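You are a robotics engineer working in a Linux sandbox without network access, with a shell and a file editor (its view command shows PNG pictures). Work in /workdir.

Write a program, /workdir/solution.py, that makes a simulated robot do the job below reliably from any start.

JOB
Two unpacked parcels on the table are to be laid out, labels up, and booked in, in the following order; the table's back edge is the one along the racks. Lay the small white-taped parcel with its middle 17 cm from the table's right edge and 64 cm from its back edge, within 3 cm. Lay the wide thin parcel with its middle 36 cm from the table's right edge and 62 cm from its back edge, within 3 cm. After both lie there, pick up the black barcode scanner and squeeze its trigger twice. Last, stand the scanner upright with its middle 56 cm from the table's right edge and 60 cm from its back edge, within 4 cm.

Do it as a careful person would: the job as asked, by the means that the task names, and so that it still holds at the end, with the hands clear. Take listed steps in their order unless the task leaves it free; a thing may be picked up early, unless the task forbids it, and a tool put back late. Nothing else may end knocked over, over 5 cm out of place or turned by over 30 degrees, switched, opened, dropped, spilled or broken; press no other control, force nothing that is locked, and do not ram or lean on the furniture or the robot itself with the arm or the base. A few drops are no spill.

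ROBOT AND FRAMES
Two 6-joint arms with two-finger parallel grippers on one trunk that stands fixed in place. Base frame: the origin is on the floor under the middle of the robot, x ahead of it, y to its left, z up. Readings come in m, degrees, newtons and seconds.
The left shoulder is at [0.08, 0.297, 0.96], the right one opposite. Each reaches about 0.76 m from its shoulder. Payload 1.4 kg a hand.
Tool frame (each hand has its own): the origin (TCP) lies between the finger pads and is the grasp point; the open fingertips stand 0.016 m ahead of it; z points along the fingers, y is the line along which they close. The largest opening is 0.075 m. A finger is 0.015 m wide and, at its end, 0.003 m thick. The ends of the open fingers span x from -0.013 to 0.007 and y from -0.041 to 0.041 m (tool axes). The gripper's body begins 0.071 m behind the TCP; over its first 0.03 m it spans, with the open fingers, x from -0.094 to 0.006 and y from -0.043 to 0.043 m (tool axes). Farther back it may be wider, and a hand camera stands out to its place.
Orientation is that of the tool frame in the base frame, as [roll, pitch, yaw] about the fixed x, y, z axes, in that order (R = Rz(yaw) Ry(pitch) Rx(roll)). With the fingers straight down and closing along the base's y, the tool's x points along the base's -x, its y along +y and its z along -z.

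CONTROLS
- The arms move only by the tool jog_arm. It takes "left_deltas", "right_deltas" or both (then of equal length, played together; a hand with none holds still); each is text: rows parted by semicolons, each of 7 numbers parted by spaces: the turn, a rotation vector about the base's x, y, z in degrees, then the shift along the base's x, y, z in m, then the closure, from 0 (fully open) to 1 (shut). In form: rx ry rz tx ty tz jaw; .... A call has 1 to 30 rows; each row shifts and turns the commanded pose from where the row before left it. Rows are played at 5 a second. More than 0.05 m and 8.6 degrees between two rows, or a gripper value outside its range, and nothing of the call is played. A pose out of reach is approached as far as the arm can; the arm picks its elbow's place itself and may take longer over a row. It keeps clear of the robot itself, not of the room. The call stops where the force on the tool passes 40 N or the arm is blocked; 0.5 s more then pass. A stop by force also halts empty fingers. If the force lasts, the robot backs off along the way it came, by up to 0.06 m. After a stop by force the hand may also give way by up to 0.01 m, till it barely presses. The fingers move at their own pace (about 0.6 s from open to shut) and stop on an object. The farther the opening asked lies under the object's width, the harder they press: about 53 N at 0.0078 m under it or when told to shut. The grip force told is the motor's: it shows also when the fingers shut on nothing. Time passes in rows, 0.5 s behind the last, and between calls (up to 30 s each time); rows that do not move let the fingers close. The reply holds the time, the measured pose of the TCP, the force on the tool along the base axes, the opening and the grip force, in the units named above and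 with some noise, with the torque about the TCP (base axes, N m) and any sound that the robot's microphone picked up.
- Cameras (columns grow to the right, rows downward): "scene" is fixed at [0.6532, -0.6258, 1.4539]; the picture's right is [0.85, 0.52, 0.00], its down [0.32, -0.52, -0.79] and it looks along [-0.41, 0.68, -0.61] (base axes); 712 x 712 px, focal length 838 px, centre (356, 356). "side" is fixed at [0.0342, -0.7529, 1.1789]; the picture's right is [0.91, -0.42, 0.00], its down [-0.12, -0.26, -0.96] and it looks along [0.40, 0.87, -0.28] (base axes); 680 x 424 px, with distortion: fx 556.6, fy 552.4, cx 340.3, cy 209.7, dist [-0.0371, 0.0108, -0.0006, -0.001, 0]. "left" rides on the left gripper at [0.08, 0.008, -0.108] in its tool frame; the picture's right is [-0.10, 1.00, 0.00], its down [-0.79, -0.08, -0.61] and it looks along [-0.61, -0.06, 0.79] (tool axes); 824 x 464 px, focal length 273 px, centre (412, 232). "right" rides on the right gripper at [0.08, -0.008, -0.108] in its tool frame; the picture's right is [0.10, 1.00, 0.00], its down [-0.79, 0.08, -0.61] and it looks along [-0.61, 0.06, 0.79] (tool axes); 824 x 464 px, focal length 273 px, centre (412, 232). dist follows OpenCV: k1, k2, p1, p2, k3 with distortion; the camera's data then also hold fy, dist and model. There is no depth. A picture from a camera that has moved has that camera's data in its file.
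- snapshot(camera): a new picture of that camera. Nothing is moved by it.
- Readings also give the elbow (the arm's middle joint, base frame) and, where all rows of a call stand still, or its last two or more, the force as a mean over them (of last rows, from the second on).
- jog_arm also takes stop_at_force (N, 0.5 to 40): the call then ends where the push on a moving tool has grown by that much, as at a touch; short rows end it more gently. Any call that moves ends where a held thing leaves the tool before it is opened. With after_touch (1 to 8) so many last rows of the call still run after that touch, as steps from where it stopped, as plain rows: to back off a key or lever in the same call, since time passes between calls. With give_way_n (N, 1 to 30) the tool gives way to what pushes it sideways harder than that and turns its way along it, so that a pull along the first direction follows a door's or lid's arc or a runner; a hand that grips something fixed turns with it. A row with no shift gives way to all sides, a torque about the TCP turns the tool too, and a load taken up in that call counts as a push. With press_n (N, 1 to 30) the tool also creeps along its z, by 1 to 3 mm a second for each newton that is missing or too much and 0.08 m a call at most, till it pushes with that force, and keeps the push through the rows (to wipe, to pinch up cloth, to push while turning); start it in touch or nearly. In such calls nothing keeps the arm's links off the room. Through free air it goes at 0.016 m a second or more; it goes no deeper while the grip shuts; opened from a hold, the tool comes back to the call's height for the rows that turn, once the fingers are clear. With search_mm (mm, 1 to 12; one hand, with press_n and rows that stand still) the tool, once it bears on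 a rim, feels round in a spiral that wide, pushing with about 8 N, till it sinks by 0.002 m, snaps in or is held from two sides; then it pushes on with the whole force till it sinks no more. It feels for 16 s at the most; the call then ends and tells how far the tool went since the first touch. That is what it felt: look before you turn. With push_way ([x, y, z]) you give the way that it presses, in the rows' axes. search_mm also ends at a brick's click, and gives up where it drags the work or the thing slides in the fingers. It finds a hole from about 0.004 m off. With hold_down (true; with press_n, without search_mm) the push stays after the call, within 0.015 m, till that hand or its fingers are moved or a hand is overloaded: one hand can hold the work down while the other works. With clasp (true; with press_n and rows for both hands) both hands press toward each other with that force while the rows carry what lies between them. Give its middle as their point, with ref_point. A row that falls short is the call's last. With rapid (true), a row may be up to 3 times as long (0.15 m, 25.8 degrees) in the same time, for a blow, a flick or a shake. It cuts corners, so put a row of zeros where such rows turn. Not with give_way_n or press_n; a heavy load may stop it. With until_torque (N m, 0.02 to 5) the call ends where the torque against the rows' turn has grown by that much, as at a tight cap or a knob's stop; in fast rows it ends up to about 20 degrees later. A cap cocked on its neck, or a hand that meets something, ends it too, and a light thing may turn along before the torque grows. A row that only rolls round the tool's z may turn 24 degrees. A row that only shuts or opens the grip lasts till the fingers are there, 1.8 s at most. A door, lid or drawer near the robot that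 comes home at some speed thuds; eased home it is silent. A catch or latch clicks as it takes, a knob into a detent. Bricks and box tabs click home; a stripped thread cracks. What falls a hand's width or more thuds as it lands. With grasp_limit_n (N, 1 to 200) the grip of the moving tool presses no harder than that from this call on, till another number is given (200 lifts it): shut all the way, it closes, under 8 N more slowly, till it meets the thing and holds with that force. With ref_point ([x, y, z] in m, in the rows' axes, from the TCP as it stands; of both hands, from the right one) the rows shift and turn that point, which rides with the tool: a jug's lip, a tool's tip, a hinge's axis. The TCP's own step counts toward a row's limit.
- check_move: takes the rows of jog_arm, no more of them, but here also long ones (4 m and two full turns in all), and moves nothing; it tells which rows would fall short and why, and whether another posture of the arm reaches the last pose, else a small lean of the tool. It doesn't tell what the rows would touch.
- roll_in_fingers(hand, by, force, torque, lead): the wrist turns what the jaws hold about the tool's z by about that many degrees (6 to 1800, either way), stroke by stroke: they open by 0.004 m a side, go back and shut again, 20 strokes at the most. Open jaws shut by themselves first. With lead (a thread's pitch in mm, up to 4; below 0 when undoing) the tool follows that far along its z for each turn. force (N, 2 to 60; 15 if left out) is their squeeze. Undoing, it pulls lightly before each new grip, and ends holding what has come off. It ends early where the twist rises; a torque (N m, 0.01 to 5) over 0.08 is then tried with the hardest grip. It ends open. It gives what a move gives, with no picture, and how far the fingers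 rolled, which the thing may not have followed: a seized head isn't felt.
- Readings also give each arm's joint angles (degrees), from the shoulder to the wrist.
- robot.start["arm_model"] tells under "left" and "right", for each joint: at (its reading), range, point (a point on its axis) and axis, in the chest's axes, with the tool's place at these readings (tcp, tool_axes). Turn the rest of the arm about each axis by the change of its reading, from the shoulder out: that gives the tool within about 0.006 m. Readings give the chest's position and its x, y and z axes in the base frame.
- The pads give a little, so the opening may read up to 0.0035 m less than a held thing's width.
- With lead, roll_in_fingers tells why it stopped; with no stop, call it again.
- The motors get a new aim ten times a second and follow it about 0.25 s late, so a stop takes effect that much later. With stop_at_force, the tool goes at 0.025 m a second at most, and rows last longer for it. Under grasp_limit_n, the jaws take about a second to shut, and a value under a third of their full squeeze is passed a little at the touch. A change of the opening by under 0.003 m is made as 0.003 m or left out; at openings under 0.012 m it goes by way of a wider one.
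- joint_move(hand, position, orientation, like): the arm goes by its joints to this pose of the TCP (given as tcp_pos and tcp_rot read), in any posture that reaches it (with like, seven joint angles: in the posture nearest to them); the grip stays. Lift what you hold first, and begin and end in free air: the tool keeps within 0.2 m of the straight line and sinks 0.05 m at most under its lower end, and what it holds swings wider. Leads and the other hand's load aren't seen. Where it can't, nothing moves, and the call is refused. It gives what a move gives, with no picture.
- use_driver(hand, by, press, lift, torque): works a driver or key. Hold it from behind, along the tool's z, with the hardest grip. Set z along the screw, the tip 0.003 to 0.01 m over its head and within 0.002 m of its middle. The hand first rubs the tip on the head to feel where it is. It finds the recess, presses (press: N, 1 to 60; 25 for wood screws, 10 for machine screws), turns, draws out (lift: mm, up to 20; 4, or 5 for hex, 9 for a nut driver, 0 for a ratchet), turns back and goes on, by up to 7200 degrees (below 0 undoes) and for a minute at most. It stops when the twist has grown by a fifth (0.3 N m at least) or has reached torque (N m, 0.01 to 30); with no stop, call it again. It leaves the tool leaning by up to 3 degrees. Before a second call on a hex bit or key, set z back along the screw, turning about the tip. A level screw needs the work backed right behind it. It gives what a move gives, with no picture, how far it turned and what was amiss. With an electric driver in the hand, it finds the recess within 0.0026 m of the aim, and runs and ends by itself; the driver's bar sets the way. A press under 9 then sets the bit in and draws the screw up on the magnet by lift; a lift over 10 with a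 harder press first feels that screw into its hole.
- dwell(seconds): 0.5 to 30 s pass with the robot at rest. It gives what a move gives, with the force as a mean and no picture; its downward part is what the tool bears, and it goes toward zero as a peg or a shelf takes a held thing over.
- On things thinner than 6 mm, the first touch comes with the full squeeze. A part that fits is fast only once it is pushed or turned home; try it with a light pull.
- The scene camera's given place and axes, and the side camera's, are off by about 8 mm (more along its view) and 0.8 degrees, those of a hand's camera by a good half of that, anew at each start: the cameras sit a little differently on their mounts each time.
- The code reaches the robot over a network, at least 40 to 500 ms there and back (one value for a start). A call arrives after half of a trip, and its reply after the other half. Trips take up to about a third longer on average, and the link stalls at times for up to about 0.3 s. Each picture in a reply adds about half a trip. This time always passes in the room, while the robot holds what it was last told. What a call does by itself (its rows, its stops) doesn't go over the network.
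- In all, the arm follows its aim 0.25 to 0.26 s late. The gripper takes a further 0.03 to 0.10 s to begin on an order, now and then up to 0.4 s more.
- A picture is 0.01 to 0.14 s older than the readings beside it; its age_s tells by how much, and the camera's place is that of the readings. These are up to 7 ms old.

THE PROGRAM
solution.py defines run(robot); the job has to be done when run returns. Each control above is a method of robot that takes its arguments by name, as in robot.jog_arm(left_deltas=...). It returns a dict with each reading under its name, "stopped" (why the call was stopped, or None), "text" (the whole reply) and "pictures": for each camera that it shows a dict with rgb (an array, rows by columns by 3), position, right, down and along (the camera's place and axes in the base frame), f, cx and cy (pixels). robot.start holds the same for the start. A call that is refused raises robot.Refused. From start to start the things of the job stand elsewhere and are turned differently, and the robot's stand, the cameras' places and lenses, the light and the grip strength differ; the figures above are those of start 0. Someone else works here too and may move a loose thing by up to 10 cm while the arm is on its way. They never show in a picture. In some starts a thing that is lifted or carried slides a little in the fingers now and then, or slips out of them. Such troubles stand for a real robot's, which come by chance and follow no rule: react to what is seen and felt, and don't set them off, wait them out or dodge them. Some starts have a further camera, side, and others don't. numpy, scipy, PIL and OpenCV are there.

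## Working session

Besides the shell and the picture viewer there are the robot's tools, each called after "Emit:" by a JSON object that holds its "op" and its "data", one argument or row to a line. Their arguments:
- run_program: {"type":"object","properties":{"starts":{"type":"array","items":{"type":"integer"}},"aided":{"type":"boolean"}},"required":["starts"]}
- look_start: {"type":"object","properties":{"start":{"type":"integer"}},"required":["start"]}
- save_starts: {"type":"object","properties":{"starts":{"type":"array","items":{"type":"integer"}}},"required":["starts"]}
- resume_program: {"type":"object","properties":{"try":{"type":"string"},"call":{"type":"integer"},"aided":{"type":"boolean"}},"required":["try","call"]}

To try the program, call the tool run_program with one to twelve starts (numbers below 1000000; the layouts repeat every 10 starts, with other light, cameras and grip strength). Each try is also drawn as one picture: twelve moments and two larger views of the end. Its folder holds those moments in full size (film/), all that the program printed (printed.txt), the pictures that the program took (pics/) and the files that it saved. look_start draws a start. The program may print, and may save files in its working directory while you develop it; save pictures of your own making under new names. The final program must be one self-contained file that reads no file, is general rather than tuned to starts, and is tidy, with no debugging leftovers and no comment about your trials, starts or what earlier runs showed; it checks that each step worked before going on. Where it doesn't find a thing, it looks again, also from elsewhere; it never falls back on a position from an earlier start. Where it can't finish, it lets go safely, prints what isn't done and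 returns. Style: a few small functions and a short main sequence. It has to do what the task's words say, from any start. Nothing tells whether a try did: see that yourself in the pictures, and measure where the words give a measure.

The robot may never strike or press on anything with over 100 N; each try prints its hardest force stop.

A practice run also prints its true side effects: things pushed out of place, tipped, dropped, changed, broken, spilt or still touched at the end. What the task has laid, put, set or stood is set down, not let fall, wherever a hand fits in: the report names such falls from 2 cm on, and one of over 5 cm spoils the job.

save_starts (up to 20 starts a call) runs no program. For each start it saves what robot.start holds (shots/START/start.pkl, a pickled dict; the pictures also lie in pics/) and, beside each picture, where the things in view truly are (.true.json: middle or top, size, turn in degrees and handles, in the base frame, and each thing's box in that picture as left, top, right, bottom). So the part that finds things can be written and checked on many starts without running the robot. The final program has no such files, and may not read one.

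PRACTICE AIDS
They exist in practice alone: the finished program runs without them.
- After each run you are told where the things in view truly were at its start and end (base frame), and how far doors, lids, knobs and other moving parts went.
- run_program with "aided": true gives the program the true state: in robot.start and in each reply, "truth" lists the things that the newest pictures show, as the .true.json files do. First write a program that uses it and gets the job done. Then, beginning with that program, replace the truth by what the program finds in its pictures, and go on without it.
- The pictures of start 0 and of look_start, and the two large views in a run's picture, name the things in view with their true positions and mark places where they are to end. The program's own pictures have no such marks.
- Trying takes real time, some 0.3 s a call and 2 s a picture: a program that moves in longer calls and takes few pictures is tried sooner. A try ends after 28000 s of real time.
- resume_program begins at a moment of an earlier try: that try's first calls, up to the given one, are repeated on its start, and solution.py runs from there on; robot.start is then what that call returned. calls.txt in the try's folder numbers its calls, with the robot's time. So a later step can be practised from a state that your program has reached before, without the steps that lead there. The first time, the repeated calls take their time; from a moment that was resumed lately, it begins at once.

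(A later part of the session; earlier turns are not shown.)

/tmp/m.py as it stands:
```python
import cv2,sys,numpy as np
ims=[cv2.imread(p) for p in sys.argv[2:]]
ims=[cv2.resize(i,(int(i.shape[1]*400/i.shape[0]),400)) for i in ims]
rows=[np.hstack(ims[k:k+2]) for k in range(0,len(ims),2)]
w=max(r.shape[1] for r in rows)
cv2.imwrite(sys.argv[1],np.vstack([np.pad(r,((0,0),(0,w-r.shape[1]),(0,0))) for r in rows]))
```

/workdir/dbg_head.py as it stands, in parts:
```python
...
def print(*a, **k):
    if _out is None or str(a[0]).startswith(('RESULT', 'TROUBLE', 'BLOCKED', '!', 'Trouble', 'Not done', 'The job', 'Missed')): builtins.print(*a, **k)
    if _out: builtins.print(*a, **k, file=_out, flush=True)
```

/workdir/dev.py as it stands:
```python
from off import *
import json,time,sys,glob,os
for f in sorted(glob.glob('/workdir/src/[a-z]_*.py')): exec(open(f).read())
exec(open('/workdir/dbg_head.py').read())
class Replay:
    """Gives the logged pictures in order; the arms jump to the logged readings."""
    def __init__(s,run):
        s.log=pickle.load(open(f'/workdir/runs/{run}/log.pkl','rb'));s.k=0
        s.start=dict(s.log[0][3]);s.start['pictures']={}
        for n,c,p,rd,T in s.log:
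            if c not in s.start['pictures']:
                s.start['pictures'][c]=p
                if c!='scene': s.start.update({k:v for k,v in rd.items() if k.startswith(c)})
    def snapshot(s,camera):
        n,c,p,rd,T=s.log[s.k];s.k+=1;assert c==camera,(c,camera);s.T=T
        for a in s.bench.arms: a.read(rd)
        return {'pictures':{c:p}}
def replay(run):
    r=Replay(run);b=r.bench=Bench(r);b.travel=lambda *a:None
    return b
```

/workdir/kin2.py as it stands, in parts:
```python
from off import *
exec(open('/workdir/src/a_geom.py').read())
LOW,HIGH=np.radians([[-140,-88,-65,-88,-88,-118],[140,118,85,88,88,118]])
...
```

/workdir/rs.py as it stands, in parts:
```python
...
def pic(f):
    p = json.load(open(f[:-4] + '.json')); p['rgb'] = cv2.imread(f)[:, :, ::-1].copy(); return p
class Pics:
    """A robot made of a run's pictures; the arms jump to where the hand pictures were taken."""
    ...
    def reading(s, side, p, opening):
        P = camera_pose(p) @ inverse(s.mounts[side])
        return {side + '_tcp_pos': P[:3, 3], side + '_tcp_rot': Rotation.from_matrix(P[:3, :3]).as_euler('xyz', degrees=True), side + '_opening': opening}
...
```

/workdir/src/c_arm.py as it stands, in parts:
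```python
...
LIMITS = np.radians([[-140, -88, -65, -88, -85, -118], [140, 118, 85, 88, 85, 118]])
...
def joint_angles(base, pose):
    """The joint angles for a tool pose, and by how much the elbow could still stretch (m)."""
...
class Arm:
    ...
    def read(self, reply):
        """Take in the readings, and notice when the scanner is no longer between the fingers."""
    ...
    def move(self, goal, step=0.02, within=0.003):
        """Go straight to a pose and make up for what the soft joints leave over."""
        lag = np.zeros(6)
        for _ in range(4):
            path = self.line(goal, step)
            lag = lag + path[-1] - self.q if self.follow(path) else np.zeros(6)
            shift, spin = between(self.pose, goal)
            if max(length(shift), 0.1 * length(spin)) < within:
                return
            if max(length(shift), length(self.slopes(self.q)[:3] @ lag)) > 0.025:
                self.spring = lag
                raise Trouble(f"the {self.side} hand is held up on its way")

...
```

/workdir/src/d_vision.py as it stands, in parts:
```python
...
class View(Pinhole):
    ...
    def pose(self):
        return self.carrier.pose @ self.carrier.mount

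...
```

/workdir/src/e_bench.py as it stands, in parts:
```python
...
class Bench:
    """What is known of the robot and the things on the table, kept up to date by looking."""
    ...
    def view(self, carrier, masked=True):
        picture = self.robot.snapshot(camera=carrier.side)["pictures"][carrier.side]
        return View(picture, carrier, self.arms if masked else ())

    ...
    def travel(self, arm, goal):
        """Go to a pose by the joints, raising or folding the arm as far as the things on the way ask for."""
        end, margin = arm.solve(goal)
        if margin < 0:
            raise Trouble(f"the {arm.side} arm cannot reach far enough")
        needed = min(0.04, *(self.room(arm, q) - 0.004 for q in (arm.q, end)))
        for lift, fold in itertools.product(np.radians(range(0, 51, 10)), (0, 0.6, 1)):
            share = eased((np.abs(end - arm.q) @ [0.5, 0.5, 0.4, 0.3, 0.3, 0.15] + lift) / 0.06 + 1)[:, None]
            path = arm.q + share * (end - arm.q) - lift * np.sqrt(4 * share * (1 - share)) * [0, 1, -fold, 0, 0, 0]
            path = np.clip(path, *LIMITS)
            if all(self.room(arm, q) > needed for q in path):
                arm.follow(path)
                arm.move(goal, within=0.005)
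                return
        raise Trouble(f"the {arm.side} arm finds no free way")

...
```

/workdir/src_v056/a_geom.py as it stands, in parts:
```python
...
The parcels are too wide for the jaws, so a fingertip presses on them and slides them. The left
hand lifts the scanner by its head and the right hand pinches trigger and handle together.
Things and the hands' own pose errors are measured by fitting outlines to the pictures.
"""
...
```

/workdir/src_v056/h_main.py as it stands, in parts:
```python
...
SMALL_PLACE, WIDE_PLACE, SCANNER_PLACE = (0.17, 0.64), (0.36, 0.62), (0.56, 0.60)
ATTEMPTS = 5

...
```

```bash
cd /workdir; python3 - <<'E'
def sub(f, a, b):
    s = open(f).read(); assert s.count(a) == 1, (f, a, s.count(a)); open(f, 'w').write(s.replace(a, b))
sub('src/c_arm.py', "@ lag)) > 0.025:", "@ lag)) > (0.045 if self.held else 0.025):")
f = 'src/e_bench.py'
sub(f, '''raising or folding the arm as far as the things on the way ask for."""''', '''raising, folding or swerving as far as the things on the way ask for."""''')
sub(f, "for lift, fold in itertools.product(np.radians(range(0, 51, 10)), (0, 0.6, 1)):", "for swerve, lift, fold in itertools.product((0, 0.5, -0.5), np.radians(range(0, 51, 10)), (0, 0.6, 1)):")
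sub(f, '''            path = arm.q + share * (end - arm.q) - lift * np.sqrt(4 * share * (1 - share)) * [0, 1, -fold, 0, 0, 0]
            path = np.clip(path, *LIMITS)
''', '''            detour = lift * np.sqrt(4 * share * (1 - share)) * [swerve, -1, fold, 0, 0, 0]
            path = np.clip(arm.q + share * (end - arm.q) + detour, *LIMITS)
''')
sub('src/h_main.py', 'ATTEMPTS = 5', 'ATTEMPTS = 8')
sub('src/a_geom.py', '''hand lifts the scanner by its head and the right hand pinches trigger and handle together.
''', '''hand lifts the scanner by its head and the right hand pinches trigger and handle together;
a scanner that slips out and falls over is taken by the handle and stood up again.
''')
E
(OMP_NUM_THREADS=1 python3 t_fall.py 3 100 > f0.txt 2>&1 &); OMP_NUM_THREADS=1 python3 t_fall.py 4 100 > f1.txt 2>&1; sleep 15; cat f0.txt f1.txt; ./mk.sh; awk 'length>120' solution.py; python3 -m pyflakes solution.py 2>&1 | head
```

```text
Counter({('ok', 2): 33, ('ok', 1): 18, ('ok+swing', 1): 1})
Counter({('ok', 2): 32, ('ok', 1): 12, ('ok+swing', 1): 2, ('ok+swing', 2): 1})
1170 solution.py
python3.13: No module named pyflakes
```

Emit:
{"op": "run_program", "data": {
  "starts": [80010,80011,80012,80013,80014,80015,80016,80017,80018,80019,80023,80025]
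}}

```text
start 80010: the program ran to its end; ended at 297 s after 152 calls; force stops 0; side effects: none; picture: runs/059_start80010/film.png
truly, at the start (base frame, m): slim white-taped parcel middle [0.489, 0.018, 0.777], turned 0.0 degrees; sorting table middle [0.674, 0.27, 0.375], turned -90.0 degrees; thin flat parcel middle [0.434, 0.138, 0.772], turned 0.0 degrees; barcode scanner middle [0.449, 0.277, 0.846], turned -79.0 degrees; barcode scanner trigger middle [0.416, 0.27, 0.875], turned to -0.0 degrees (shut 0.0, open 12.0)
truly, at the end (base frame, m): slim white-taped parcel middle [0.448, -0.2, 0.777], turned -1.0 degrees; sorting table middle [0.674, 0.27, 0.375], turned -90.0 degrees; thin flat parcel middle [0.467, -0.007, 0.772], turned -1.0 degrees; barcode scanner middle [0.483, 0.189, 0.846], turned -101.0 degrees; barcode scanner trigger middle [0.45, 0.195, 0.875], turned to -0.0 degrees (shut 0.0, open 12.0)
truly, parts that move: barcode scanner trigger turns from 0 (shut) to 12 (open) degrees: -0 at the start, -0 to 12 on the way, -0 at the end
Squeezed the trigger.
Squeezed the trigger.
The job is done.

start 80011: the program ran to its end; ended at 370 s after 156 calls; force stops 0; side effects: none; picture: runs/059_start80011/film.png
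truly, at the start (base frame, m): slim white-taped parcel middle [0.403, -0.161, 0.777], turned 0.0 degrees; sorting table middle [0.724, 0.22, 0.375], turned -90.0 degrees; thin flat parcel middle [0.432, 0.045, 0.772], turned 0.0 degrees; barcode scanner middle [0.452, 0.193, 0.846], turned -173.0 degrees; barcode scanner trigger middle [0.448, 0.226, 0.875], turned to -0.0 degrees (shut 0.0, open 12.0)
truly, at the end (base frame, m): slim white-taped parcel middle [0.498, -0.245, 0.777], turned -1.0 degrees; sorting table middle [0.724, 0.22, 0.375], turned -90.0 degrees; thin flat parcel middle [0.514, -0.056, 0.772], turned 0.0 degrees; barcode scanner middle [0.531, 0.146, 0.846], turned -110.0 degrees; barcode scanner trigger middle [0.5, 0.158, 0.875], turned to -0.0 degrees (shut 0.0, open 12.0)
truly, parts that move: barcode scanner trigger turns from 0 (shut) to 12 (open) degrees: -0 at the start, -0 to 12 on the way, -0 at the end
Squeezed the trigger.
Squeezed the trigger.
The job is done.

start 80012: the program ran to its end; ended at 336 s after 161 calls; force stops 0; side effects: none; picture: runs/059_start80012/film.png
truly, at the start (base frame, m): slim white-taped parcel middle [0.485, -0.134, 0.777], turned 0.0 degrees; sorting table middle [0.774, 0.22, 0.375], turned -90.0 degrees; thin flat parcel middle [0.551, 0.136, 0.772], turned 0.0 degrees; barcode scanner middle [0.634, 0.361, 0.846], turned -71.0 degrees; barcode scanner trigger middle [0.602, 0.35, 0.875], turned to -0.0 degrees (shut 0.0, open 12.0)
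truly, at the end (base frame, m): slim white-taped parcel middle [0.549, -0.251, 0.777], turned -1.0 degrees; sorting table middle [0.774, 0.22, 0.375], turned -90.0 degrees; thin flat parcel middle [0.56, -0.062, 0.772], turned -1.0 degrees; barcode scanner middle [0.579, 0.142, 0.846], turned -109.0 degrees; barcode scanner trigger middle [0.547, 0.153, 0.875], turned to -0.0 degrees (shut 0.0, open 12.0)
truly, parts that move: barcode scanner trigger turns from 0 (shut) to 12 (open) degrees: -0 at the start, -0 to 12 on the way, -0 at the end
Squeezed the trigger.
Squeezed the trigger.
The job is done.

start 80013: the program ran to its end; ended at 386 s after 191 calls; force stops 0; side effects: none; picture: runs/059_start80013/film.png
truly, at the start (base frame, m): slim white-taped parcel middle [0.548, -0.072, 0.777], turned 0.0 degrees; sorting table middle [0.774, 0.22, 0.375], turned -90.0 degrees; thin flat parcel middle [0.46, 0.068, 0.772], turned 0.0 degrees; barcode scanner middle [0.555, 0.222, 0.846], turned -178.0 degrees; barcode scanner trigger middle [0.554, 0.255, 0.875], turned to -0.0 degrees (shut 0.0, open 12.0)
truly, at the end (base frame, m): slim white-taped parcel middle [0.545, -0.251, 0.777], turned -1.0 degrees; sorting table middle [0.774, 0.22, 0.375], turned -90.0 degrees; thin flat parcel middle [0.559, -0.055, 0.772], turned -1.0 degrees; barcode scanner middle [0.572, 0.142, 0.846], turned 70.0 degrees; barcode scanner trigger middle [0.603, 0.131, 0.875], turned to -0.0 degrees (shut 0.0, open 12.0)
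truly, parts that move: barcode scanner trigger turns from 0 (shut) to 12 (open) degrees: -0 at the start, -0 to 12 on the way, -0 at the end
Squeezed the trigger.
Squeezed the trigger.
The job is done.

start 80014: the program ran to its end; ended at 366 s after 208 calls; force stops 0; side effects: none; picture: runs/059_start80014/film.png
truly, at the start (base frame, m): slim white-taped parcel middle [0.342, 0.032, 0.777], turned 0.0 degrees; sorting table middle [0.674, 0.22, 0.375], turned -90.0 degrees; thin flat parcel middle [0.45, 0.159, 0.772], turned 0.0 degrees; barcode scanner middle [0.494, 0.279, 0.846], turned 95.0 degrees; barcode scanner trigger middle [0.527, 0.282, 0.875], turned to -0.0 degrees (shut 0.0, open 12.0)
truly, at the end (base frame, m): slim white-taped parcel middle [0.454, -0.251, 0.777], turned -1.0 degrees; sorting table middle [0.674, 0.22, 0.375], turned -90.0 degrees; thin flat parcel middle [0.468, -0.051, 0.772], turned -1.0 degrees; barcode scanner middle [0.48, 0.142, 0.846], turned 71.0 degrees; barcode scanner trigger middle [0.512, 0.13, 0.875], turned to -0.0 degrees (shut 0.0, open 12.0)
truly, parts that move: barcode scanner trigger turns from 0 (shut) to 12 (open) degrees: -0 at the start, -0 to 12 on the way, -0 at the end
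Squeezed the trigger.
Squeezed the trigger.
The job is done.

start 80015: the program ran to its end; ended at 362 s after 190 calls; force stops 0; side effects: none; picture: runs/059_start80015/film.png
truly, at the start (base frame, m): slim white-taped parcel middle [0.456, -0.145, 0.777], turned 0.0 degrees; sorting table middle [0.774, 0.17, 0.375], turned -90.0 degrees; thin flat parcel middle [0.556, 0.11, 0.772], turned 0.0 degrees; barcode scanner middle [0.518, 0.32, 0.846], turned -171.0 degrees; barcode scanner trigger middle [0.513, 0.353, 0.875], turned to -0.0 degrees (shut 0.0, open 12.0)
truly, at the end (base frame, m): slim white-taped parcel middle [0.546, -0.287, 0.777], turned 0.0 degrees; sorting table middle [0.774, 0.17, 0.375], turned -90.0 degrees; thin flat parcel middle [0.563, -0.102, 0.772], turned 1.0 degrees; barcode scanner middle [0.576, 0.096, 0.846], turned 70.0 degrees; barcode scanner trigger middle [0.608, 0.085, 0.875], turned to -0.0 degrees (shut 0.0, open 12.0)
truly, parts that move: barcode scanner trigger turns from 0 (shut) to 12 (open) degrees: -0 at the start, -0 to 12 on the way, -0 at the end
Squeezed the trigger.
Squeezed the trigger.
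The job is done.

start 80016: the program ran to its end; ended at 310 s after 159 calls; force stops 0; side effects: none; picture: runs/059_start80016/film.png
truly, at the start (base frame, m): slim white-taped parcel middle [0.514, -0.131, 0.777], turned 0.0 degrees; sorting table middle [0.674, 0.22, 0.375], turned -90.0 degrees; thin flat parcel middle [0.486, 0.039, 0.772], turned 0.0 degrees; barcode scanner middle [0.488, 0.39, 0.846], turned 20.0 degrees; barcode scanner trigger middle [0.499, 0.358, 0.875], turned to -0.0 degrees (shut 0.0, open 12.0)
truly, at the end (base frame, m): slim white-taped parcel middle [0.445, -0.25, 0.777], turned -1.0 degrees; sorting table middle [0.674, 0.22, 0.375], turned -90.0 degrees; thin flat parcel middle [0.466, -0.055, 0.772], turned 0.0 degrees; barcode scanner middle [0.482, 0.142, 0.846], turned 70.0 degrees; barcode scanner trigger middle [0.514, 0.131, 0.875], turned to -0.0 degrees (shut 0.0, open 12.0)
truly, parts that move: barcode scanner trigger turns from 0 (shut) to 12 (open) degrees: -0 at the start, -0 to 12 on the way, -0 at the end
Squeezed the trigger.
Squeezed the trigger.
The job is done.

start 80017: the program ran to its end; ended at 329 s after 182 calls; force stops 0; side effects: none; picture: runs/059_start80017/film.png
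truly, at the start (base frame, m): slim white-taped parcel middle [0.472, 0.011, 0.777], turned 0.0 degrees; sorting table middle [0.724, 0.22, 0.375], turned -90.0 degrees; thin flat parcel middle [0.544, 0.16, 0.772], turned 0.0 degrees; barcode scanner middle [0.504, 0.288, 0.846], turned 86.0 degrees; barcode scanner trigger middle [0.537, 0.285, 0.875], turned to -0.0 degrees (shut 0.0, open 12.0)
truly, at the end (base frame, m): slim white-taped parcel middle [0.496, -0.246, 0.777], turned -2.0 degrees; sorting table middle [0.724, 0.22, 0.375], turned -90.0 degrees; thin flat parcel middle [0.514, -0.048, 0.772], turned 7.0 degrees; barcode scanner middle [0.53, 0.146, 0.846], turned 70.0 degrees; barcode scanner trigger middle [0.561, 0.134, 0.875], turned to -0.0 degrees (shut 0.0, open 12.0)
truly, parts that move: barcode scanner trigger turns from 0 (shut) to 12 (open) degrees: -0 at the start, -0 to 12 on the way, -0 at the end
Squeezed the trigger.
Squeezed the trigger.
The job is done.

start 80018: the program ran to its end; ended at 315 s after 154 calls; force stops 0; side effects: none; picture: runs/059_start80018/film.png
truly, at the start (base frame, m): slim white-taped parcel middle [0.506, -0.173, 0.777], turned 0.0 degrees; sorting table middle [0.724, 0.17, 0.375], turned -90.0 degrees; thin flat parcel middle [0.43, 0.091, 0.772], turned 0.0 degrees; barcode scanner middle [0.385, 0.253, 0.846], turned 48.0 degrees; barcode scanner trigger middle [0.41, 0.231, 0.875], turned to -0.0 degrees (shut 0.0, open 12.0)
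truly, at the end (base frame, m): slim white-taped parcel middle [0.494, -0.304, 0.777], turned -1.0 degrees; sorting table middle [0.724, 0.17, 0.375], turned -90.0 degrees; thin flat parcel middle [0.515, -0.103, 0.772], turned -1.0 degrees; barcode scanner middle [0.531, 0.097, 0.846], turned 69.0 degrees; barcode scanner trigger middle [0.563, 0.085, 0.875], turned to -0.0 degrees (shut 0.0, open 12.0)
truly, parts that move: barcode scanner trigger turns from 0 (shut) to 12 (open) degrees: -0 at the start, -0 to 12 on the way, -0 at the end
Squeezed the trigger.
Squeezed the trigger.
The job is done.

start 80019: the program ran to its end; ended at 427 s after 201 calls; force stops 0; side effects: none; picture: runs/059_start80019/film.png
truly, at the start (base frame, m): slim white-taped parcel middle [0.369, -0.039, 0.777], turned 0.0 degrees; sorting table middle [0.674, 0.22, 0.375], turned -90.0 degrees; thin flat parcel middle [0.362, 0.089, 0.772], turned 0.0 degrees; barcode scanner middle [0.448, 0.437, 0.846], turned 18.0 degrees; barcode scanner trigger middle [0.458, 0.405, 0.875], turned to -0.0 degrees (shut 0.0, open 12.0)
truly, at the end (base frame, m): slim white-taped parcel middle [0.448, -0.251, 0.777], turned -2.0 degrees; sorting table middle [0.674, 0.22, 0.375], turned -90.0 degrees; thin flat parcel middle [0.463, -0.051, 0.772], turned -1.0 degrees; barcode scanner middle [0.48, 0.14, 0.846], turned 70.0 degrees; barcode scanner trigger middle [0.512, 0.128, 0.875], turned to -0.0 degrees (shut 0.0, open 12.0)
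truly, parts that move: barcode scanner trigger turns from 0 (shut) to 12 (open) degrees: -0 at the start, -0 to 12 on the way, -0 at the end
Squeezed the trigger.
Squeezed the trigger.
The job is done.

start 80023: the program ran to its end; ended at 413 s after 215 calls; force stops 0; side effects: none; picture: runs/059_start80023/film.png
truly, at the start (base frame, m): slim white-taped parcel middle [0.548, -0.072, 0.777], turned 0.0 degrees; sorting table middle [0.774, 0.22, 0.375], turned -90.0 degrees; thin flat parcel middle [0.46, 0.068, 0.772], turned 0.0 degrees; barcode scanner middle [0.555, 0.222, 0.846], turned -178.0 degrees; barcode scanner trigger middle [0.554, 0.255, 0.875], turned to -0.0 degrees (shut 0.0, open 12.0)
truly, at the end (base frame, m): slim white-taped parcel middle [0.55, -0.249, 0.777], turned 1.0 degrees; sorting table middle [0.774, 0.22, 0.375], turned -90.0 degrees; thin flat parcel middle [0.56, -0.053, 0.772], turned 0.0 degrees; barcode scanner middle [0.581, 0.144, 0.846], turned 70.0 degrees; barcode scanner trigger middle [0.613, 0.132, 0.875], turned to -0.0 degrees (shut 0.0, open 12.0)
truly, parts that move: barcode scanner trigger turns from 0 (shut) to 12 (open) degrees: -0 at the start, -0 to 12 on the way, -0 at the end
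Squeezed the trigger.
Squeezed the trigger.
The job is done.

start 80025: the program ran to its end; ended at 368 s after 198 calls; force stops 0; side effects: none; picture: runs/059_start80025/film.png
truly, at the start (base frame, m): slim white-taped parcel middle [0.456, -0.145, 0.777], turned 0.0 degrees; sorting table middle [0.774, 0.17, 0.375], turned -90.0 degrees; thin flat parcel middle [0.556, 0.11, 0.772], turned 0.0 degrees; barcode scanner middle [0.518, 0.32, 0.846], turned -171.0 degrees; barcode scanner trigger middle [0.513, 0.353, 0.875], turned to -0.0 degrees (shut 0.0, open 12.0)
truly, at the end (base frame, m): slim white-taped parcel middle [0.54, -0.294, 0.777], turned -1.0 degrees; sorting table middle [0.774, 0.17, 0.375], turned -90.0 degrees; thin flat parcel middle [0.559, -0.105, 0.772], turned 0.0 degrees; barcode scanner middle [0.577, 0.092, 0.846], turned 71.0 degrees; barcode scanner trigger middle [0.609, 0.081, 0.875], turned to -0.0 degrees (shut 0.0, open 12.0)
truly, parts that move: barcode scanner trigger turns from 0 (shut) to 12 (open) degrees: -0 at the start, -0 to 12 on the way, -0 at the end
Squeezed the trigger.
Squeezed the trigger.
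The job is done.
```

```bash
cd /workdir; cp solution.py final_e.py; cp -r src src_v059
```

```text
(no output)
```

Emit:
{"op": "run_program", "data": {
  "starts": [7035,7003,72,73,74,75,81,87,94,7005]
}}

```text
start 7035: the program ran to its end; ended at 513 s after 213 calls; force stops 0; side effects: none; picture: runs/060_start7035/film.png
truly, at the start (base frame, m): slim white-taped parcel middle [0.456, -0.145, 0.777], turned 0.0 degrees; sorting table middle [0.774, 0.17, 0.375], turned -90.0 degrees; thin flat parcel middle [0.556, 0.11, 0.772], turned 0.0 degrees; barcode scanner middle [0.518, 0.32, 0.846], turned -171.0 degrees; barcode scanner trigger middle [0.513, 0.353, 0.875], turned to -0.0 degrees (shut 0.0, open 12.0)
truly, at the end (base frame, m): slim white-taped parcel middle [0.544, -0.28, 0.777], turned -1.0 degrees; sorting table middle [0.774, 0.17, 0.375], turned -90.0 degrees; thin flat parcel middle [0.562, -0.102, 0.772], turned 0.0 degrees; barcode scanner middle [0.378, 0.196, 0.846], turned 67.0 degrees; barcode scanner trigger middle [0.409, 0.183, 0.875], turned to -0.0 degrees (shut 0.0, open 12.0)
truly, parts that move: barcode scanner trigger turns from 0 (shut) to 12 (open) degrees: -0 at the start, -0 to 12 on the way, -0 at the end
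Squeezed the trigger.
Squeezed the trigger.
Trouble: the left arm cannot reach far enough
Trouble: the left hand cannot put the scanner on its place
Trouble: the left arm cannot reach far enough
Trouble: the table, the parcels and the scanner are not all to be seen
Trouble: the left hand cannot put the scanner on its place
Not done: stand the scanner on its place, check the result

start 7003: the program ran to its end; ended at 332 s after 179 calls; force stops 0; side effects: none; picture: runs/060_start7003/film.png
truly, at the start (base frame, m): slim white-taped parcel middle [0.548, -0.072, 0.777], turned 0.0 degrees; sorting table middle [0.774, 0.22, 0.375], turned -90.0 degrees; thin flat parcel middle [0.46, 0.068, 0.772], turned 0.0 degrees; barcode scanner middle [0.555, 0.222, 0.846], turned -178.0 degrees; barcode scanner trigger middle [0.554, 0.255, 0.875], turned to -0.0 degrees (shut 0.0, open 12.0)
truly, at the end (base frame, m): slim white-taped parcel middle [0.547, -0.243, 0.777], turned -1.0 degrees; sorting table middle [0.774, 0.22, 0.375], turned -90.0 degrees; thin flat parcel middle [0.561, -0.049, 0.772], turned 0.0 degrees; barcode scanner middle [0.58, 0.145, 0.846], turned 71.0 degrees; barcode scanner trigger middle [0.611, 0.134, 0.875], turned to -0.0 degrees (shut 0.0, open 12.0)
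truly, parts that move: barcode scanner trigger turns from 0 (shut) to 12 (open) degrees: -0 at the start, -0 to 12 on the way, -0 at the end
Squeezed the trigger.
Squeezed the trigger.
The job is done.

start 72: the program ran to its end; ended at 389 s after 185 calls; force stops 0; side effects: none; picture: runs/060_start72/film.png
truly, at the start (base frame, m): slim white-taped parcel middle [0.485, -0.134, 0.777], turned 0.0 degrees; sorting table middle [0.774, 0.22, 0.375], turned -90.0 degrees; thin flat parcel middle [0.551, 0.136, 0.772], turned 0.0 degrees; barcode scanner middle [0.634, 0.361, 0.846], turned -72.0 degrees; barcode scanner trigger middle [0.602, 0.35, 0.875], turned to -0.0 degrees (shut 0.0, open 12.0)
truly, at the end (base frame, m): slim white-taped parcel middle [0.549, -0.25, 0.777], turned -1.0 degrees; sorting table middle [0.774, 0.22, 0.375], turned -90.0 degrees; thin flat parcel middle [0.56, -0.058, 0.772], turned -1.0 degrees; barcode scanner middle [0.583, 0.146, 0.846], turned -110.0 degrees; barcode scanner trigger middle [0.552, 0.157, 0.875], turned to -0.0 degrees (shut 0.0, open 12.0)
truly, parts that move: barcode scanner trigger turns from 0 (shut) to 12 (open) degrees: -0 at the start, -0 to 12 on the way, -0 at the end
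Trouble: the left hand is held up on its way
Squeezed the trigger.
Squeezed the trigger.
The job is done.

start 73: the program ran to its end; ended at 375 s after 211 calls; force stops 0; side effects: none; picture: runs/060_start73/film.png
truly, at the start (base frame, m): slim white-taped parcel middle [0.548, -0.072, 0.777], turned 0.0 degrees; sorting table middle [0.774, 0.22, 0.375], turned -90.0 degrees; thin flat parcel middle [0.46, 0.068, 0.772], turned 0.0 degrees; barcode scanner middle [0.555, 0.222, 0.846], turned -177.0 degrees; barcode scanner trigger middle [0.554, 0.255, 0.875], turned to -0.0 degrees (shut 0.0, open 12.0)
truly, at the end (base frame, m): slim white-taped parcel middle [0.546, -0.249, 0.777], turned 0.0 degrees; sorting table middle [0.774, 0.22, 0.375], turned -90.0 degrees; thin flat parcel middle [0.554, -0.048, 0.772], turned -1.0 degrees; barcode scanner middle [0.58, 0.138, 0.846], turned 69.0 degrees; barcode scanner trigger middle [0.612, 0.127, 0.875], turned to -0.0 degrees (shut 0.0, open 12.0)
truly, parts that move: barcode scanner trigger turns from 0 (shut) to 12 (open) degrees: -0 at the start, -0 to 12 on the way, -0 at the end
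Squeezed the trigger.
Squeezed the trigger.
The job is done.

start 74: the program ran to its end; ended at 328 s after 188 calls; force stops 0; side effects: none; picture: runs/060_start74/film.png
truly, at the start (base frame, m): slim white-taped parcel middle [0.342, 0.032, 0.777], turned 0.0 degrees; sorting table middle [0.674, 0.22, 0.375], turned -90.0 degrees; thin flat parcel middle [0.45, 0.159, 0.772], turned 0.0 degrees; barcode scanner middle [0.494, 0.279, 0.846], turned 95.0 degrees; barcode scanner trigger middle [0.527, 0.282, 0.875], turned to -0.0 degrees (shut 0.0, open 12.0)
truly, at the end (base frame, m): slim white-taped parcel middle [0.449, -0.249, 0.777], turned 2.0 degrees; sorting table middle [0.674, 0.22, 0.375], turned -90.0 degrees; thin flat parcel middle [0.468, -0.051, 0.772], turned 0.0 degrees; barcode scanner middle [0.484, 0.145, 0.846], turned 70.0 degrees; barcode scanner trigger middle [0.515, 0.133, 0.875], turned to -0.0 degrees (shut 0.0, open 12.0)
truly, parts that move: barcode scanner trigger turns from 0 (shut) to 12 (open) degrees: -0 at the start, -0 to 12 on the way, -0 at the end
Squeezed the trigger.
Squeezed the trigger.
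The job is done.

start 75: the program ran to its end; ended at 351 s after 181 calls; force stops 0; side effects: none; picture: runs/060_start75/film.png
truly, at the start (base frame, m): slim white-taped parcel middle [0.456, -0.145, 0.777], turned 0.0 degrees; sorting table middle [0.774, 0.17, 0.375], turned -90.0 degrees; thin flat parcel middle [0.556, 0.11, 0.772], turned 0.0 degrees; barcode scanner middle [0.518, 0.32, 0.846], turned -171.0 degrees; barcode scanner trigger middle [0.513, 0.353, 0.875], turned to -0.0 degrees (shut 0.0, open 12.0)
truly, at the end (base frame, m): slim white-taped parcel middle [0.547, -0.284, 0.777], turned -1.0 degrees; sorting table middle [0.774, 0.17, 0.375], turned -90.0 degrees; thin flat parcel middle [0.563, -0.108, 0.772], turned -1.0 degrees; barcode scanner middle [0.579, 0.095, 0.846], turned 69.0 degrees; barcode scanner trigger middle [0.61, 0.083, 0.875], turned to -0.0 degrees (shut 0.0, open 12.0)
truly, parts that move: barcode scanner trigger turns from 0 (shut) to 12 (open) degrees: -0 at the start, -0 to 12 on the way, -0 at the end
Squeezed the trigger.
Squeezed the trigger.
The job is done.

start 81: the program ran to its end; ended at 334 s after 183 calls; force stops 0; side effects: none; picture: runs/060_start81/film.png
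truly, at the start (base frame, m): slim white-taped parcel middle [0.403, -0.161, 0.777], turned 0.0 degrees; sorting table middle [0.724, 0.22, 0.375], turned -90.0 degrees; thin flat parcel middle [0.432, 0.045, 0.772], turned 0.0 degrees; barcode scanner middle [0.452, 0.193, 0.846], turned -173.0 degrees; barcode scanner trigger middle [0.448, 0.226, 0.875], turned to -0.0 degrees (shut 0.0, open 12.0)
truly, at the end (base frame, m): slim white-taped parcel middle [0.501, -0.248, 0.777], turned -1.0 degrees; sorting table middle [0.724, 0.22, 0.375], turned -90.0 degrees; thin flat parcel middle [0.519, -0.058, 0.772], turned -1.0 degrees; barcode scanner middle [0.528, 0.145, 0.846], turned -110.0 degrees; barcode scanner trigger middle [0.496, 0.156, 0.875], turned to -0.0 degrees (shut 0.0, open 12.0)
truly, parts that move: barcode scanner trigger turns from 0 (shut) to 12 (open) degrees: -0 at the start, -0 to 12 on the way, -0 at the end
Squeezed the trigger.
Squeezed the trigger.
The job is done.

start 87: the program ran to its end; ended at 514 s after 241 calls; force stops 0; side effects: none; picture: runs/060_start87/film.png
truly, at the start (base frame, m): slim white-taped parcel middle [0.472, 0.011, 0.777], turned 0.0 degrees; sorting table middle [0.724, 0.22, 0.375], turned -90.0 degrees; thin flat parcel middle [0.544, 0.16, 0.772], turned 0.0 degrees; barcode scanner middle [0.504, 0.288, 0.846], turned 86.0 degrees; barcode scanner trigger middle [0.537, 0.285, 0.875], turned to -0.0 degrees (shut 0.0, open 12.0)
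truly, at the end (base frame, m): slim white-taped parcel middle [0.499, -0.255, 0.777], turned -2.0 degrees; sorting table middle [0.724, 0.22, 0.375], turned -90.0 degrees; thin flat parcel middle [0.511, -0.06, 0.772], turned 1.0 degrees; barcode scanner middle [0.532, 0.141, 0.846], turned 70.0 degrees; barcode scanner trigger middle [0.563, 0.129, 0.875], turned to -0.0 degrees (shut 0.0, open 12.0)
truly, parts that move: barcode scanner trigger turns from 0 (shut) to 12 (open) degrees: -0 at the start, -0 to 12 on the way, -0 at the end
Trouble: the scanner has slid in the fingers
Squeezed the trigger.
Squeezed the trigger.
The job is done.

start 94: the program ran to its end; ended at 400 s after 221 calls; force stops 0; side effects: none; picture: runs/060_start94/film.png
truly, at the start (base frame, m): slim white-taped parcel middle [0.342, 0.032, 0.777], turned 0.0 degrees; sorting table middle [0.674, 0.22, 0.375], turned -90.0 degrees; thin flat parcel middle [0.45, 0.159, 0.772], turned 0.0 degrees; barcode scanner middle [0.494, 0.279, 0.846], turned 95.0 degrees; barcode scanner trigger middle [0.527, 0.282, 0.875], turned to -0.0 degrees (shut 0.0, open 12.0)
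truly, at the end (base frame, m): slim white-taped parcel middle [0.449, -0.246, 0.777], turned -1.0 degrees; sorting table middle [0.674, 0.22, 0.375], turned -90.0 degrees; thin flat parcel middle [0.465, -0.052, 0.772], turned -1.0 degrees; barcode scanner middle [0.482, 0.148, 0.846], turned 71.0 degrees; barcode scanner trigger middle [0.513, 0.136, 0.875], turned to -0.0 degrees (shut 0.0, open 12.0)
truly, parts that move: barcode scanner trigger turns from 0 (shut) to 12 (open) degrees: -0 at the start, -0 to 12 on the way, -0 at the end
Trouble: the scanner has slid in the fingers
Trouble: the scanner has slipped out of the fingers
Squeezed the trigger.
Squeezed the trigger.
The job is done.

start 7005: the program ran to its end; ended at 372 s after 202 calls; force stops 0; side effects: none; picture: runs/060_start7005/film.png
truly, at the start (base frame, m): slim white-taped parcel middle [0.456, -0.145, 0.777], turned 0.0 degrees; sorting table middle [0.774, 0.17, 0.375], turned -90.0 degrees; thin flat parcel middle [0.556, 0.11, 0.772], turned 0.0 degrees; barcode scanner middle [0.518, 0.32, 0.846], turned -171.0 degrees; barcode scanner trigger middle [0.513, 0.353, 0.875], turned to -0.0 degrees (shut 0.0, open 12.0)
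truly, at the end (base frame, m): slim white-taped parcel middle [0.541, -0.29, 0.777], turned -1.0 degrees; sorting table middle [0.774, 0.17, 0.375], turned -90.0 degrees; thin flat parcel middle [0.56, -0.111, 0.772], turned -1.0 degrees; barcode scanner middle [0.573, 0.1, 0.846], turned 70.0 degrees; barcode scanner trigger middle [0.604, 0.089, 0.875], turned to -0.0 degrees (shut 0.0, open 12.0)
truly, parts that move: barcode scanner trigger turns from 0 (shut) to 12 (open) degrees: -0 at the start, -0 to 12 on the way, -0 at the end
Squeezed the trigger.
Squeezed the trigger.
The job is done.
```

```bash
cd /workdir; ls runs/060_start7035/pics | grep png | tail -42 | tr '\n' ' '; echo; sed -n '140,213p' runs/060_start7035/calls.txt | tr '\n' ';' | sed 's/jog_arm/j/g; s/snapshot/S/g'; echo; ls runs/060_start72/pics | grep png | tail -52 | tr '\n' ' '; sed -n '100,150p' runs/060_start72/calls.txt | tr '\n' ';' | sed 's/jog_arm/j/g; s/snapshot/S/g'
```

```text
114_left.png 120_scene.png 121_left.png 123_scene.png 124_left.png 127_scene.png 128_left.png 130_scene.png 131_left.png 136_scene.png 137_left.png 141_scene.png 142_left.png 147_scene.png 148_left.png 149_right.png 154_scene.png 155_left.png 156_right.png 169_scene.png 170_left.png 174_scene.png 175_left.png 178_scene.png 179_left.png 182_scene.png 183_left.png 184_scene.png 185_left.png 191_scene.png 196_left.png 197_right.png 203_scene.png 208_left.png 209_right.png 215_scene.png 220_left.png 221_right.png 225_scene.png 226_left.png 227_scene.png 228_left.png 
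140 264.3 s j;141 268.9 s j;142 271.0 s j;143 274.9 s j;144 276.8 s j;145 279.4 s j;146 286.4 s j;147 292.4 s j;148 293.4 s j;149 293.7 s S;150 294.2 s S;151 301.6 s j;152 304.0 s j;153 305.0 s j;154 305.3 s S;155 305.9 s S;156 307.9 s j;157 308.9 s j;158 309.2 s S;159 309.7 s S;160 311.3 s j;161 312.3 s j;162 312.6 s S;163 313.1 s S;164 313.8 s S;165 314.3 s S;166 321.7 s j;167 325.6 s j;168 326.6 s j;169 327.8 s j;170 328.8 s j;171 329.1 s S;172 334.1 s j;173 335.1 s j;174 339.8 s j;175 340.8 s j;176 341.2 s S;177 341.6 s S;178 376.6 s j;179 377.6 s j;180 382.2 s j;181 383.3 s j;182 383.6 s S;183 388.6 s j;184 389.8 s j;185 394.6 s j;186 395.7 s j;187 396.0 s S;188 396.4 s S;189 431.4 s j;190 432.4 s j;191 437.0 s j;192 438.1 s j;193 438.4 s S;194 444.0 s j;195 445.0 s j;196 450.5 s j;197 451.5 s j;198 451.8 s S;199 452.2 s S;200 487.9 s j;201 488.9 s j;202 489.2 s S;203 489.7 s S;204 491.5 s S;205 492.0 s S;206 496.1 s j;207 497.1 s j;208 498.1 s j;209 500.7 s j;210 502.7 s j;211 505.9 s j;212 511.9 s j;213 513.1 s j;
000_side.png 005_left.png 010_right.png 016_scene.png 023_left.png 024_right.png 032_scene.png 033_right.png 035_scene.png 036_right.png 046_scene.png 047_right.png 057_scene.png 058_left.png 062_scene.png 063_left.png 084_scene.png 090_left.png 091_right.png 097_scene.png 098_left.png 103_scene.png 104_left.png 114_scene.png 115_left.png 119_scene.png 120_left.png 123_scene.png 124_left.png 129_scene.png 130_left.png 135_scene.png 136_left.png 142_scene.png 143_left.png 149_scene.png 150_left.png 155_scene.png 156_left.png 157_right.png 161_scene.png 162_left.png 163_right.png 176_scene.png 177_left.png 180_scene.png 181_left.png 184_scene.png 185_left.png 196_scene.png 202_left.png 203_right.png 100 220.2 s j;101 220.3 s S;102 220.7 s S;103 222.9 s j;104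 223.8 s j;105 224.0 s S;106 224.4 s S;107 225.9 s j;108 226.8 s j;109 227.7 s j;110 228.6 s j;111 228.8 s S;112 229.2 s S;113 231.0 s j;114 231.9 s j;115 233.0 s j;116 233.9 s j;117 234.1 s S;118 234.4 s S;119 236.9 s j;120 237.8 s j;121 240.3 s j;122 242.6 s j;123 243.8 s j;124 244.0 s S;125 244.3 s S;126 251.8 s j;127 255.3 s j;128 256.2 s j;129 258.4 s j;130 258.6 s S;131 258.9 s S;132 266.4 s j;133 272.9 s j;134 273.8 s j;135 274.0 s S;136 274.4 s S;137 274.8 s S;138 277.2 s j;139 278.3 s j;140 279.2 s j;141 279.4 s S;142 279.7 s S;143 280.1 s S;144 282.6 s j;145 283.6 s j;146 287.3 s j;147 289.6 s j;148 293.9 s j;149 295.9 s j;150 298.4 s j;
```

View /workdir/runs/060_start7035/film.png

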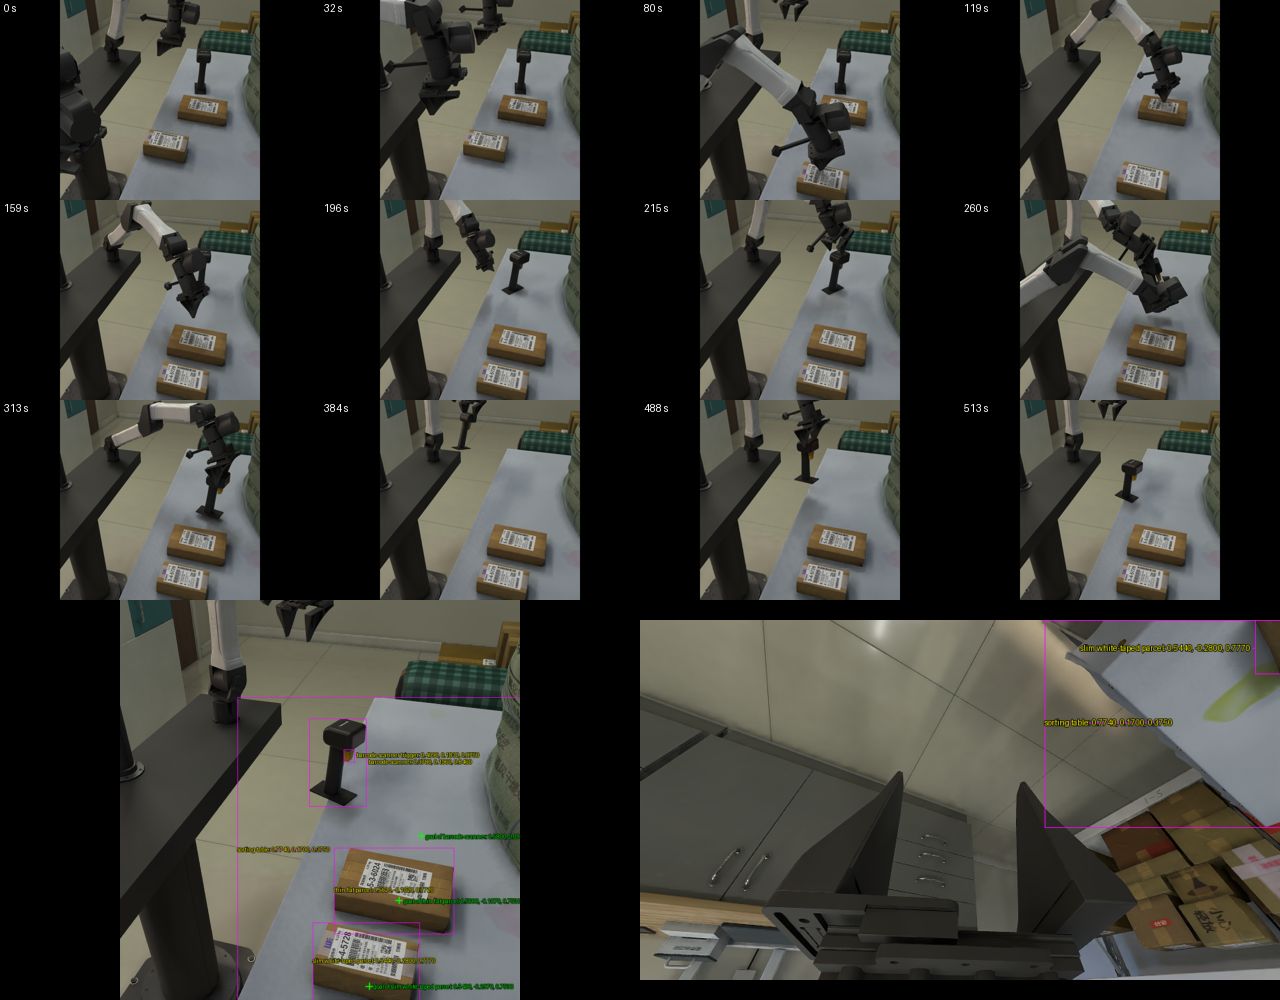

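```bash
cd /workdir; cat > q1.py <<'E'
from rs import *
import builtins
run = sys.argv[1]; r = Pics(run); b = Bench(r)
for n in sys.argv[2:]:
    p = pic(f'runs/{run}/pics/{int(n):03d}_left.png'); rd = r.reading('left', p, 0.065); b.left.read(rd)
    builtins.print(n, np.degrees(b.left.q).round(1), 'stretch', round(joint_angles(b.left.base, b.left.pose)[1], 4), b.left.pose[:3, 3].round(4), 'tilt', np.degrees(np.arccos(-b.left.pose[2, 2])).round(1))
E
python3 q1.py 060_start7035 131 137 142 170 175 179 183 185; python3 q1.py 060_start72 58 63 98 104 115 120 124 130 136; python3 /tmp/m.py view/p7035.png runs/060_start7035/pics/{137_left,170_left,179_left}.png;  python3 /tmp/m.py view/p72.png runs/060_start72/pics/{057_scene,058_left,062_scene,063_left,084_scene}.png; sed -n '50,76p' runs/060_start72/calls.txt | tr '\n' ';' | sed 's/jog_arm/j/g; s/snapshot/S/g'
```

```text
131 [ -8.7  16.2   5.9  42.4  32.9 -54. ] stretch 0.1269 [0.4846 0.296  0.9553] tilt 40.7
137 [ -5.2  19.6  -3.4  48.3  31.  -49.6] stretch 0.1008 [0.4987 0.3176 0.9747] tilt 39.3
142 [-37.1  10.9  19.    5.5  37.5 -35. ] stretch 0.168 [0.4853 0.0798 0.9917] tilt 62.7
170 [-37.3  10.7  18.5   5.3  37.9 -34.8] stretch 0.1663 [0.4867 0.0783 0.998 ] tilt 63.5
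175 [-23.   51.5 -50.   50.3   2.1  -1.3] stretch 0.0135 [0.6023 0.0754 0.9614] tilt 38.2
179 [-23.1  52.3 -52.8  51.8   2.   -1.2] stretch 0.0107 [0.6042 0.0737 0.969 ] tilt 38.8
183 [-23.1  52.3 -52.8  51.7   2.   -1.2] stretch 0.0108 [0.6041 0.0735 0.9687] tilt 38.8
185 [-23.1  52.3 -52.8  51.8   2.   -1.2] stretch 0.0108 [0.6041 0.0734 0.9686] tilt 38.8
58 [-16.7  29.4   1.3  26.   -1.7   8.1] stretch 0.1136 [0.5265 0.1613 0.8916] tilt 33.4
63 [-17.2  36.2   4.2  15.7  -1.6   7.3] stretch 0.1219 [0.5374 0.1535 0.8362] tilt 33.9
98 [-28.1  46.2 -25.8  35.5   0.2 -40.3] stretch 0.0493 [0.5476 0.0076 0.8957] tilt 34.1
104 [-28.5  53.  -25.5  28.3   0.  -40.9] stretch 0.0498 [ 0.5593 -0.0035  0.8419] tilt 34.3
115 [-32.6  49.8 -31.1  38.4   2.3 -44. ] stretch 0.0395 [ 0.5335 -0.0314  0.8891] tilt 33.0
120 [ -1.1  22.7 -10.9  37.   13.7 -14.3] stretch 0.0815 [0.5592 0.3191 1.0047] tilt 43.0
124 [  1.7  27.6 -13.1  34.7  12.5 -11.7] stretch 0.0764 [0.5764 0.3423 0.9818] tilt 42.3
130 [  1.9  29.6 -13.5  32.9  12.6 -11.4] stretch 0.0754 [0.5851 0.3449 0.9715] tilt 42.6
136 [  2.2  32.6 -16.1  32.7  12.2 -11.5] stretch 0.0694 [0.5959 0.3471 0.9619] tilt 42.3
50 107.3 s j;51 107.5 s S;52 107.9 s S;53 109.4 s j;54 110.3 s j;55 113.9 s j;56 117.8 s j;57 120.1 s j;58 121.2 s j;59 122.3 s j;60 123.2 s j;61 130.4 s j;62 136.7 s j;63 137.9 s j;64 138.8 s j;65 139.9 s j;66 140.8 s j;67 142.0 s j;68 142.9 s j;69 143.1 s S;70 148.0 s j;71 148.9 s j;72 153.9 s j;73 154.8 s j;74 155.0 s S;75 155.3 s S;76 179.7 s j;
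```

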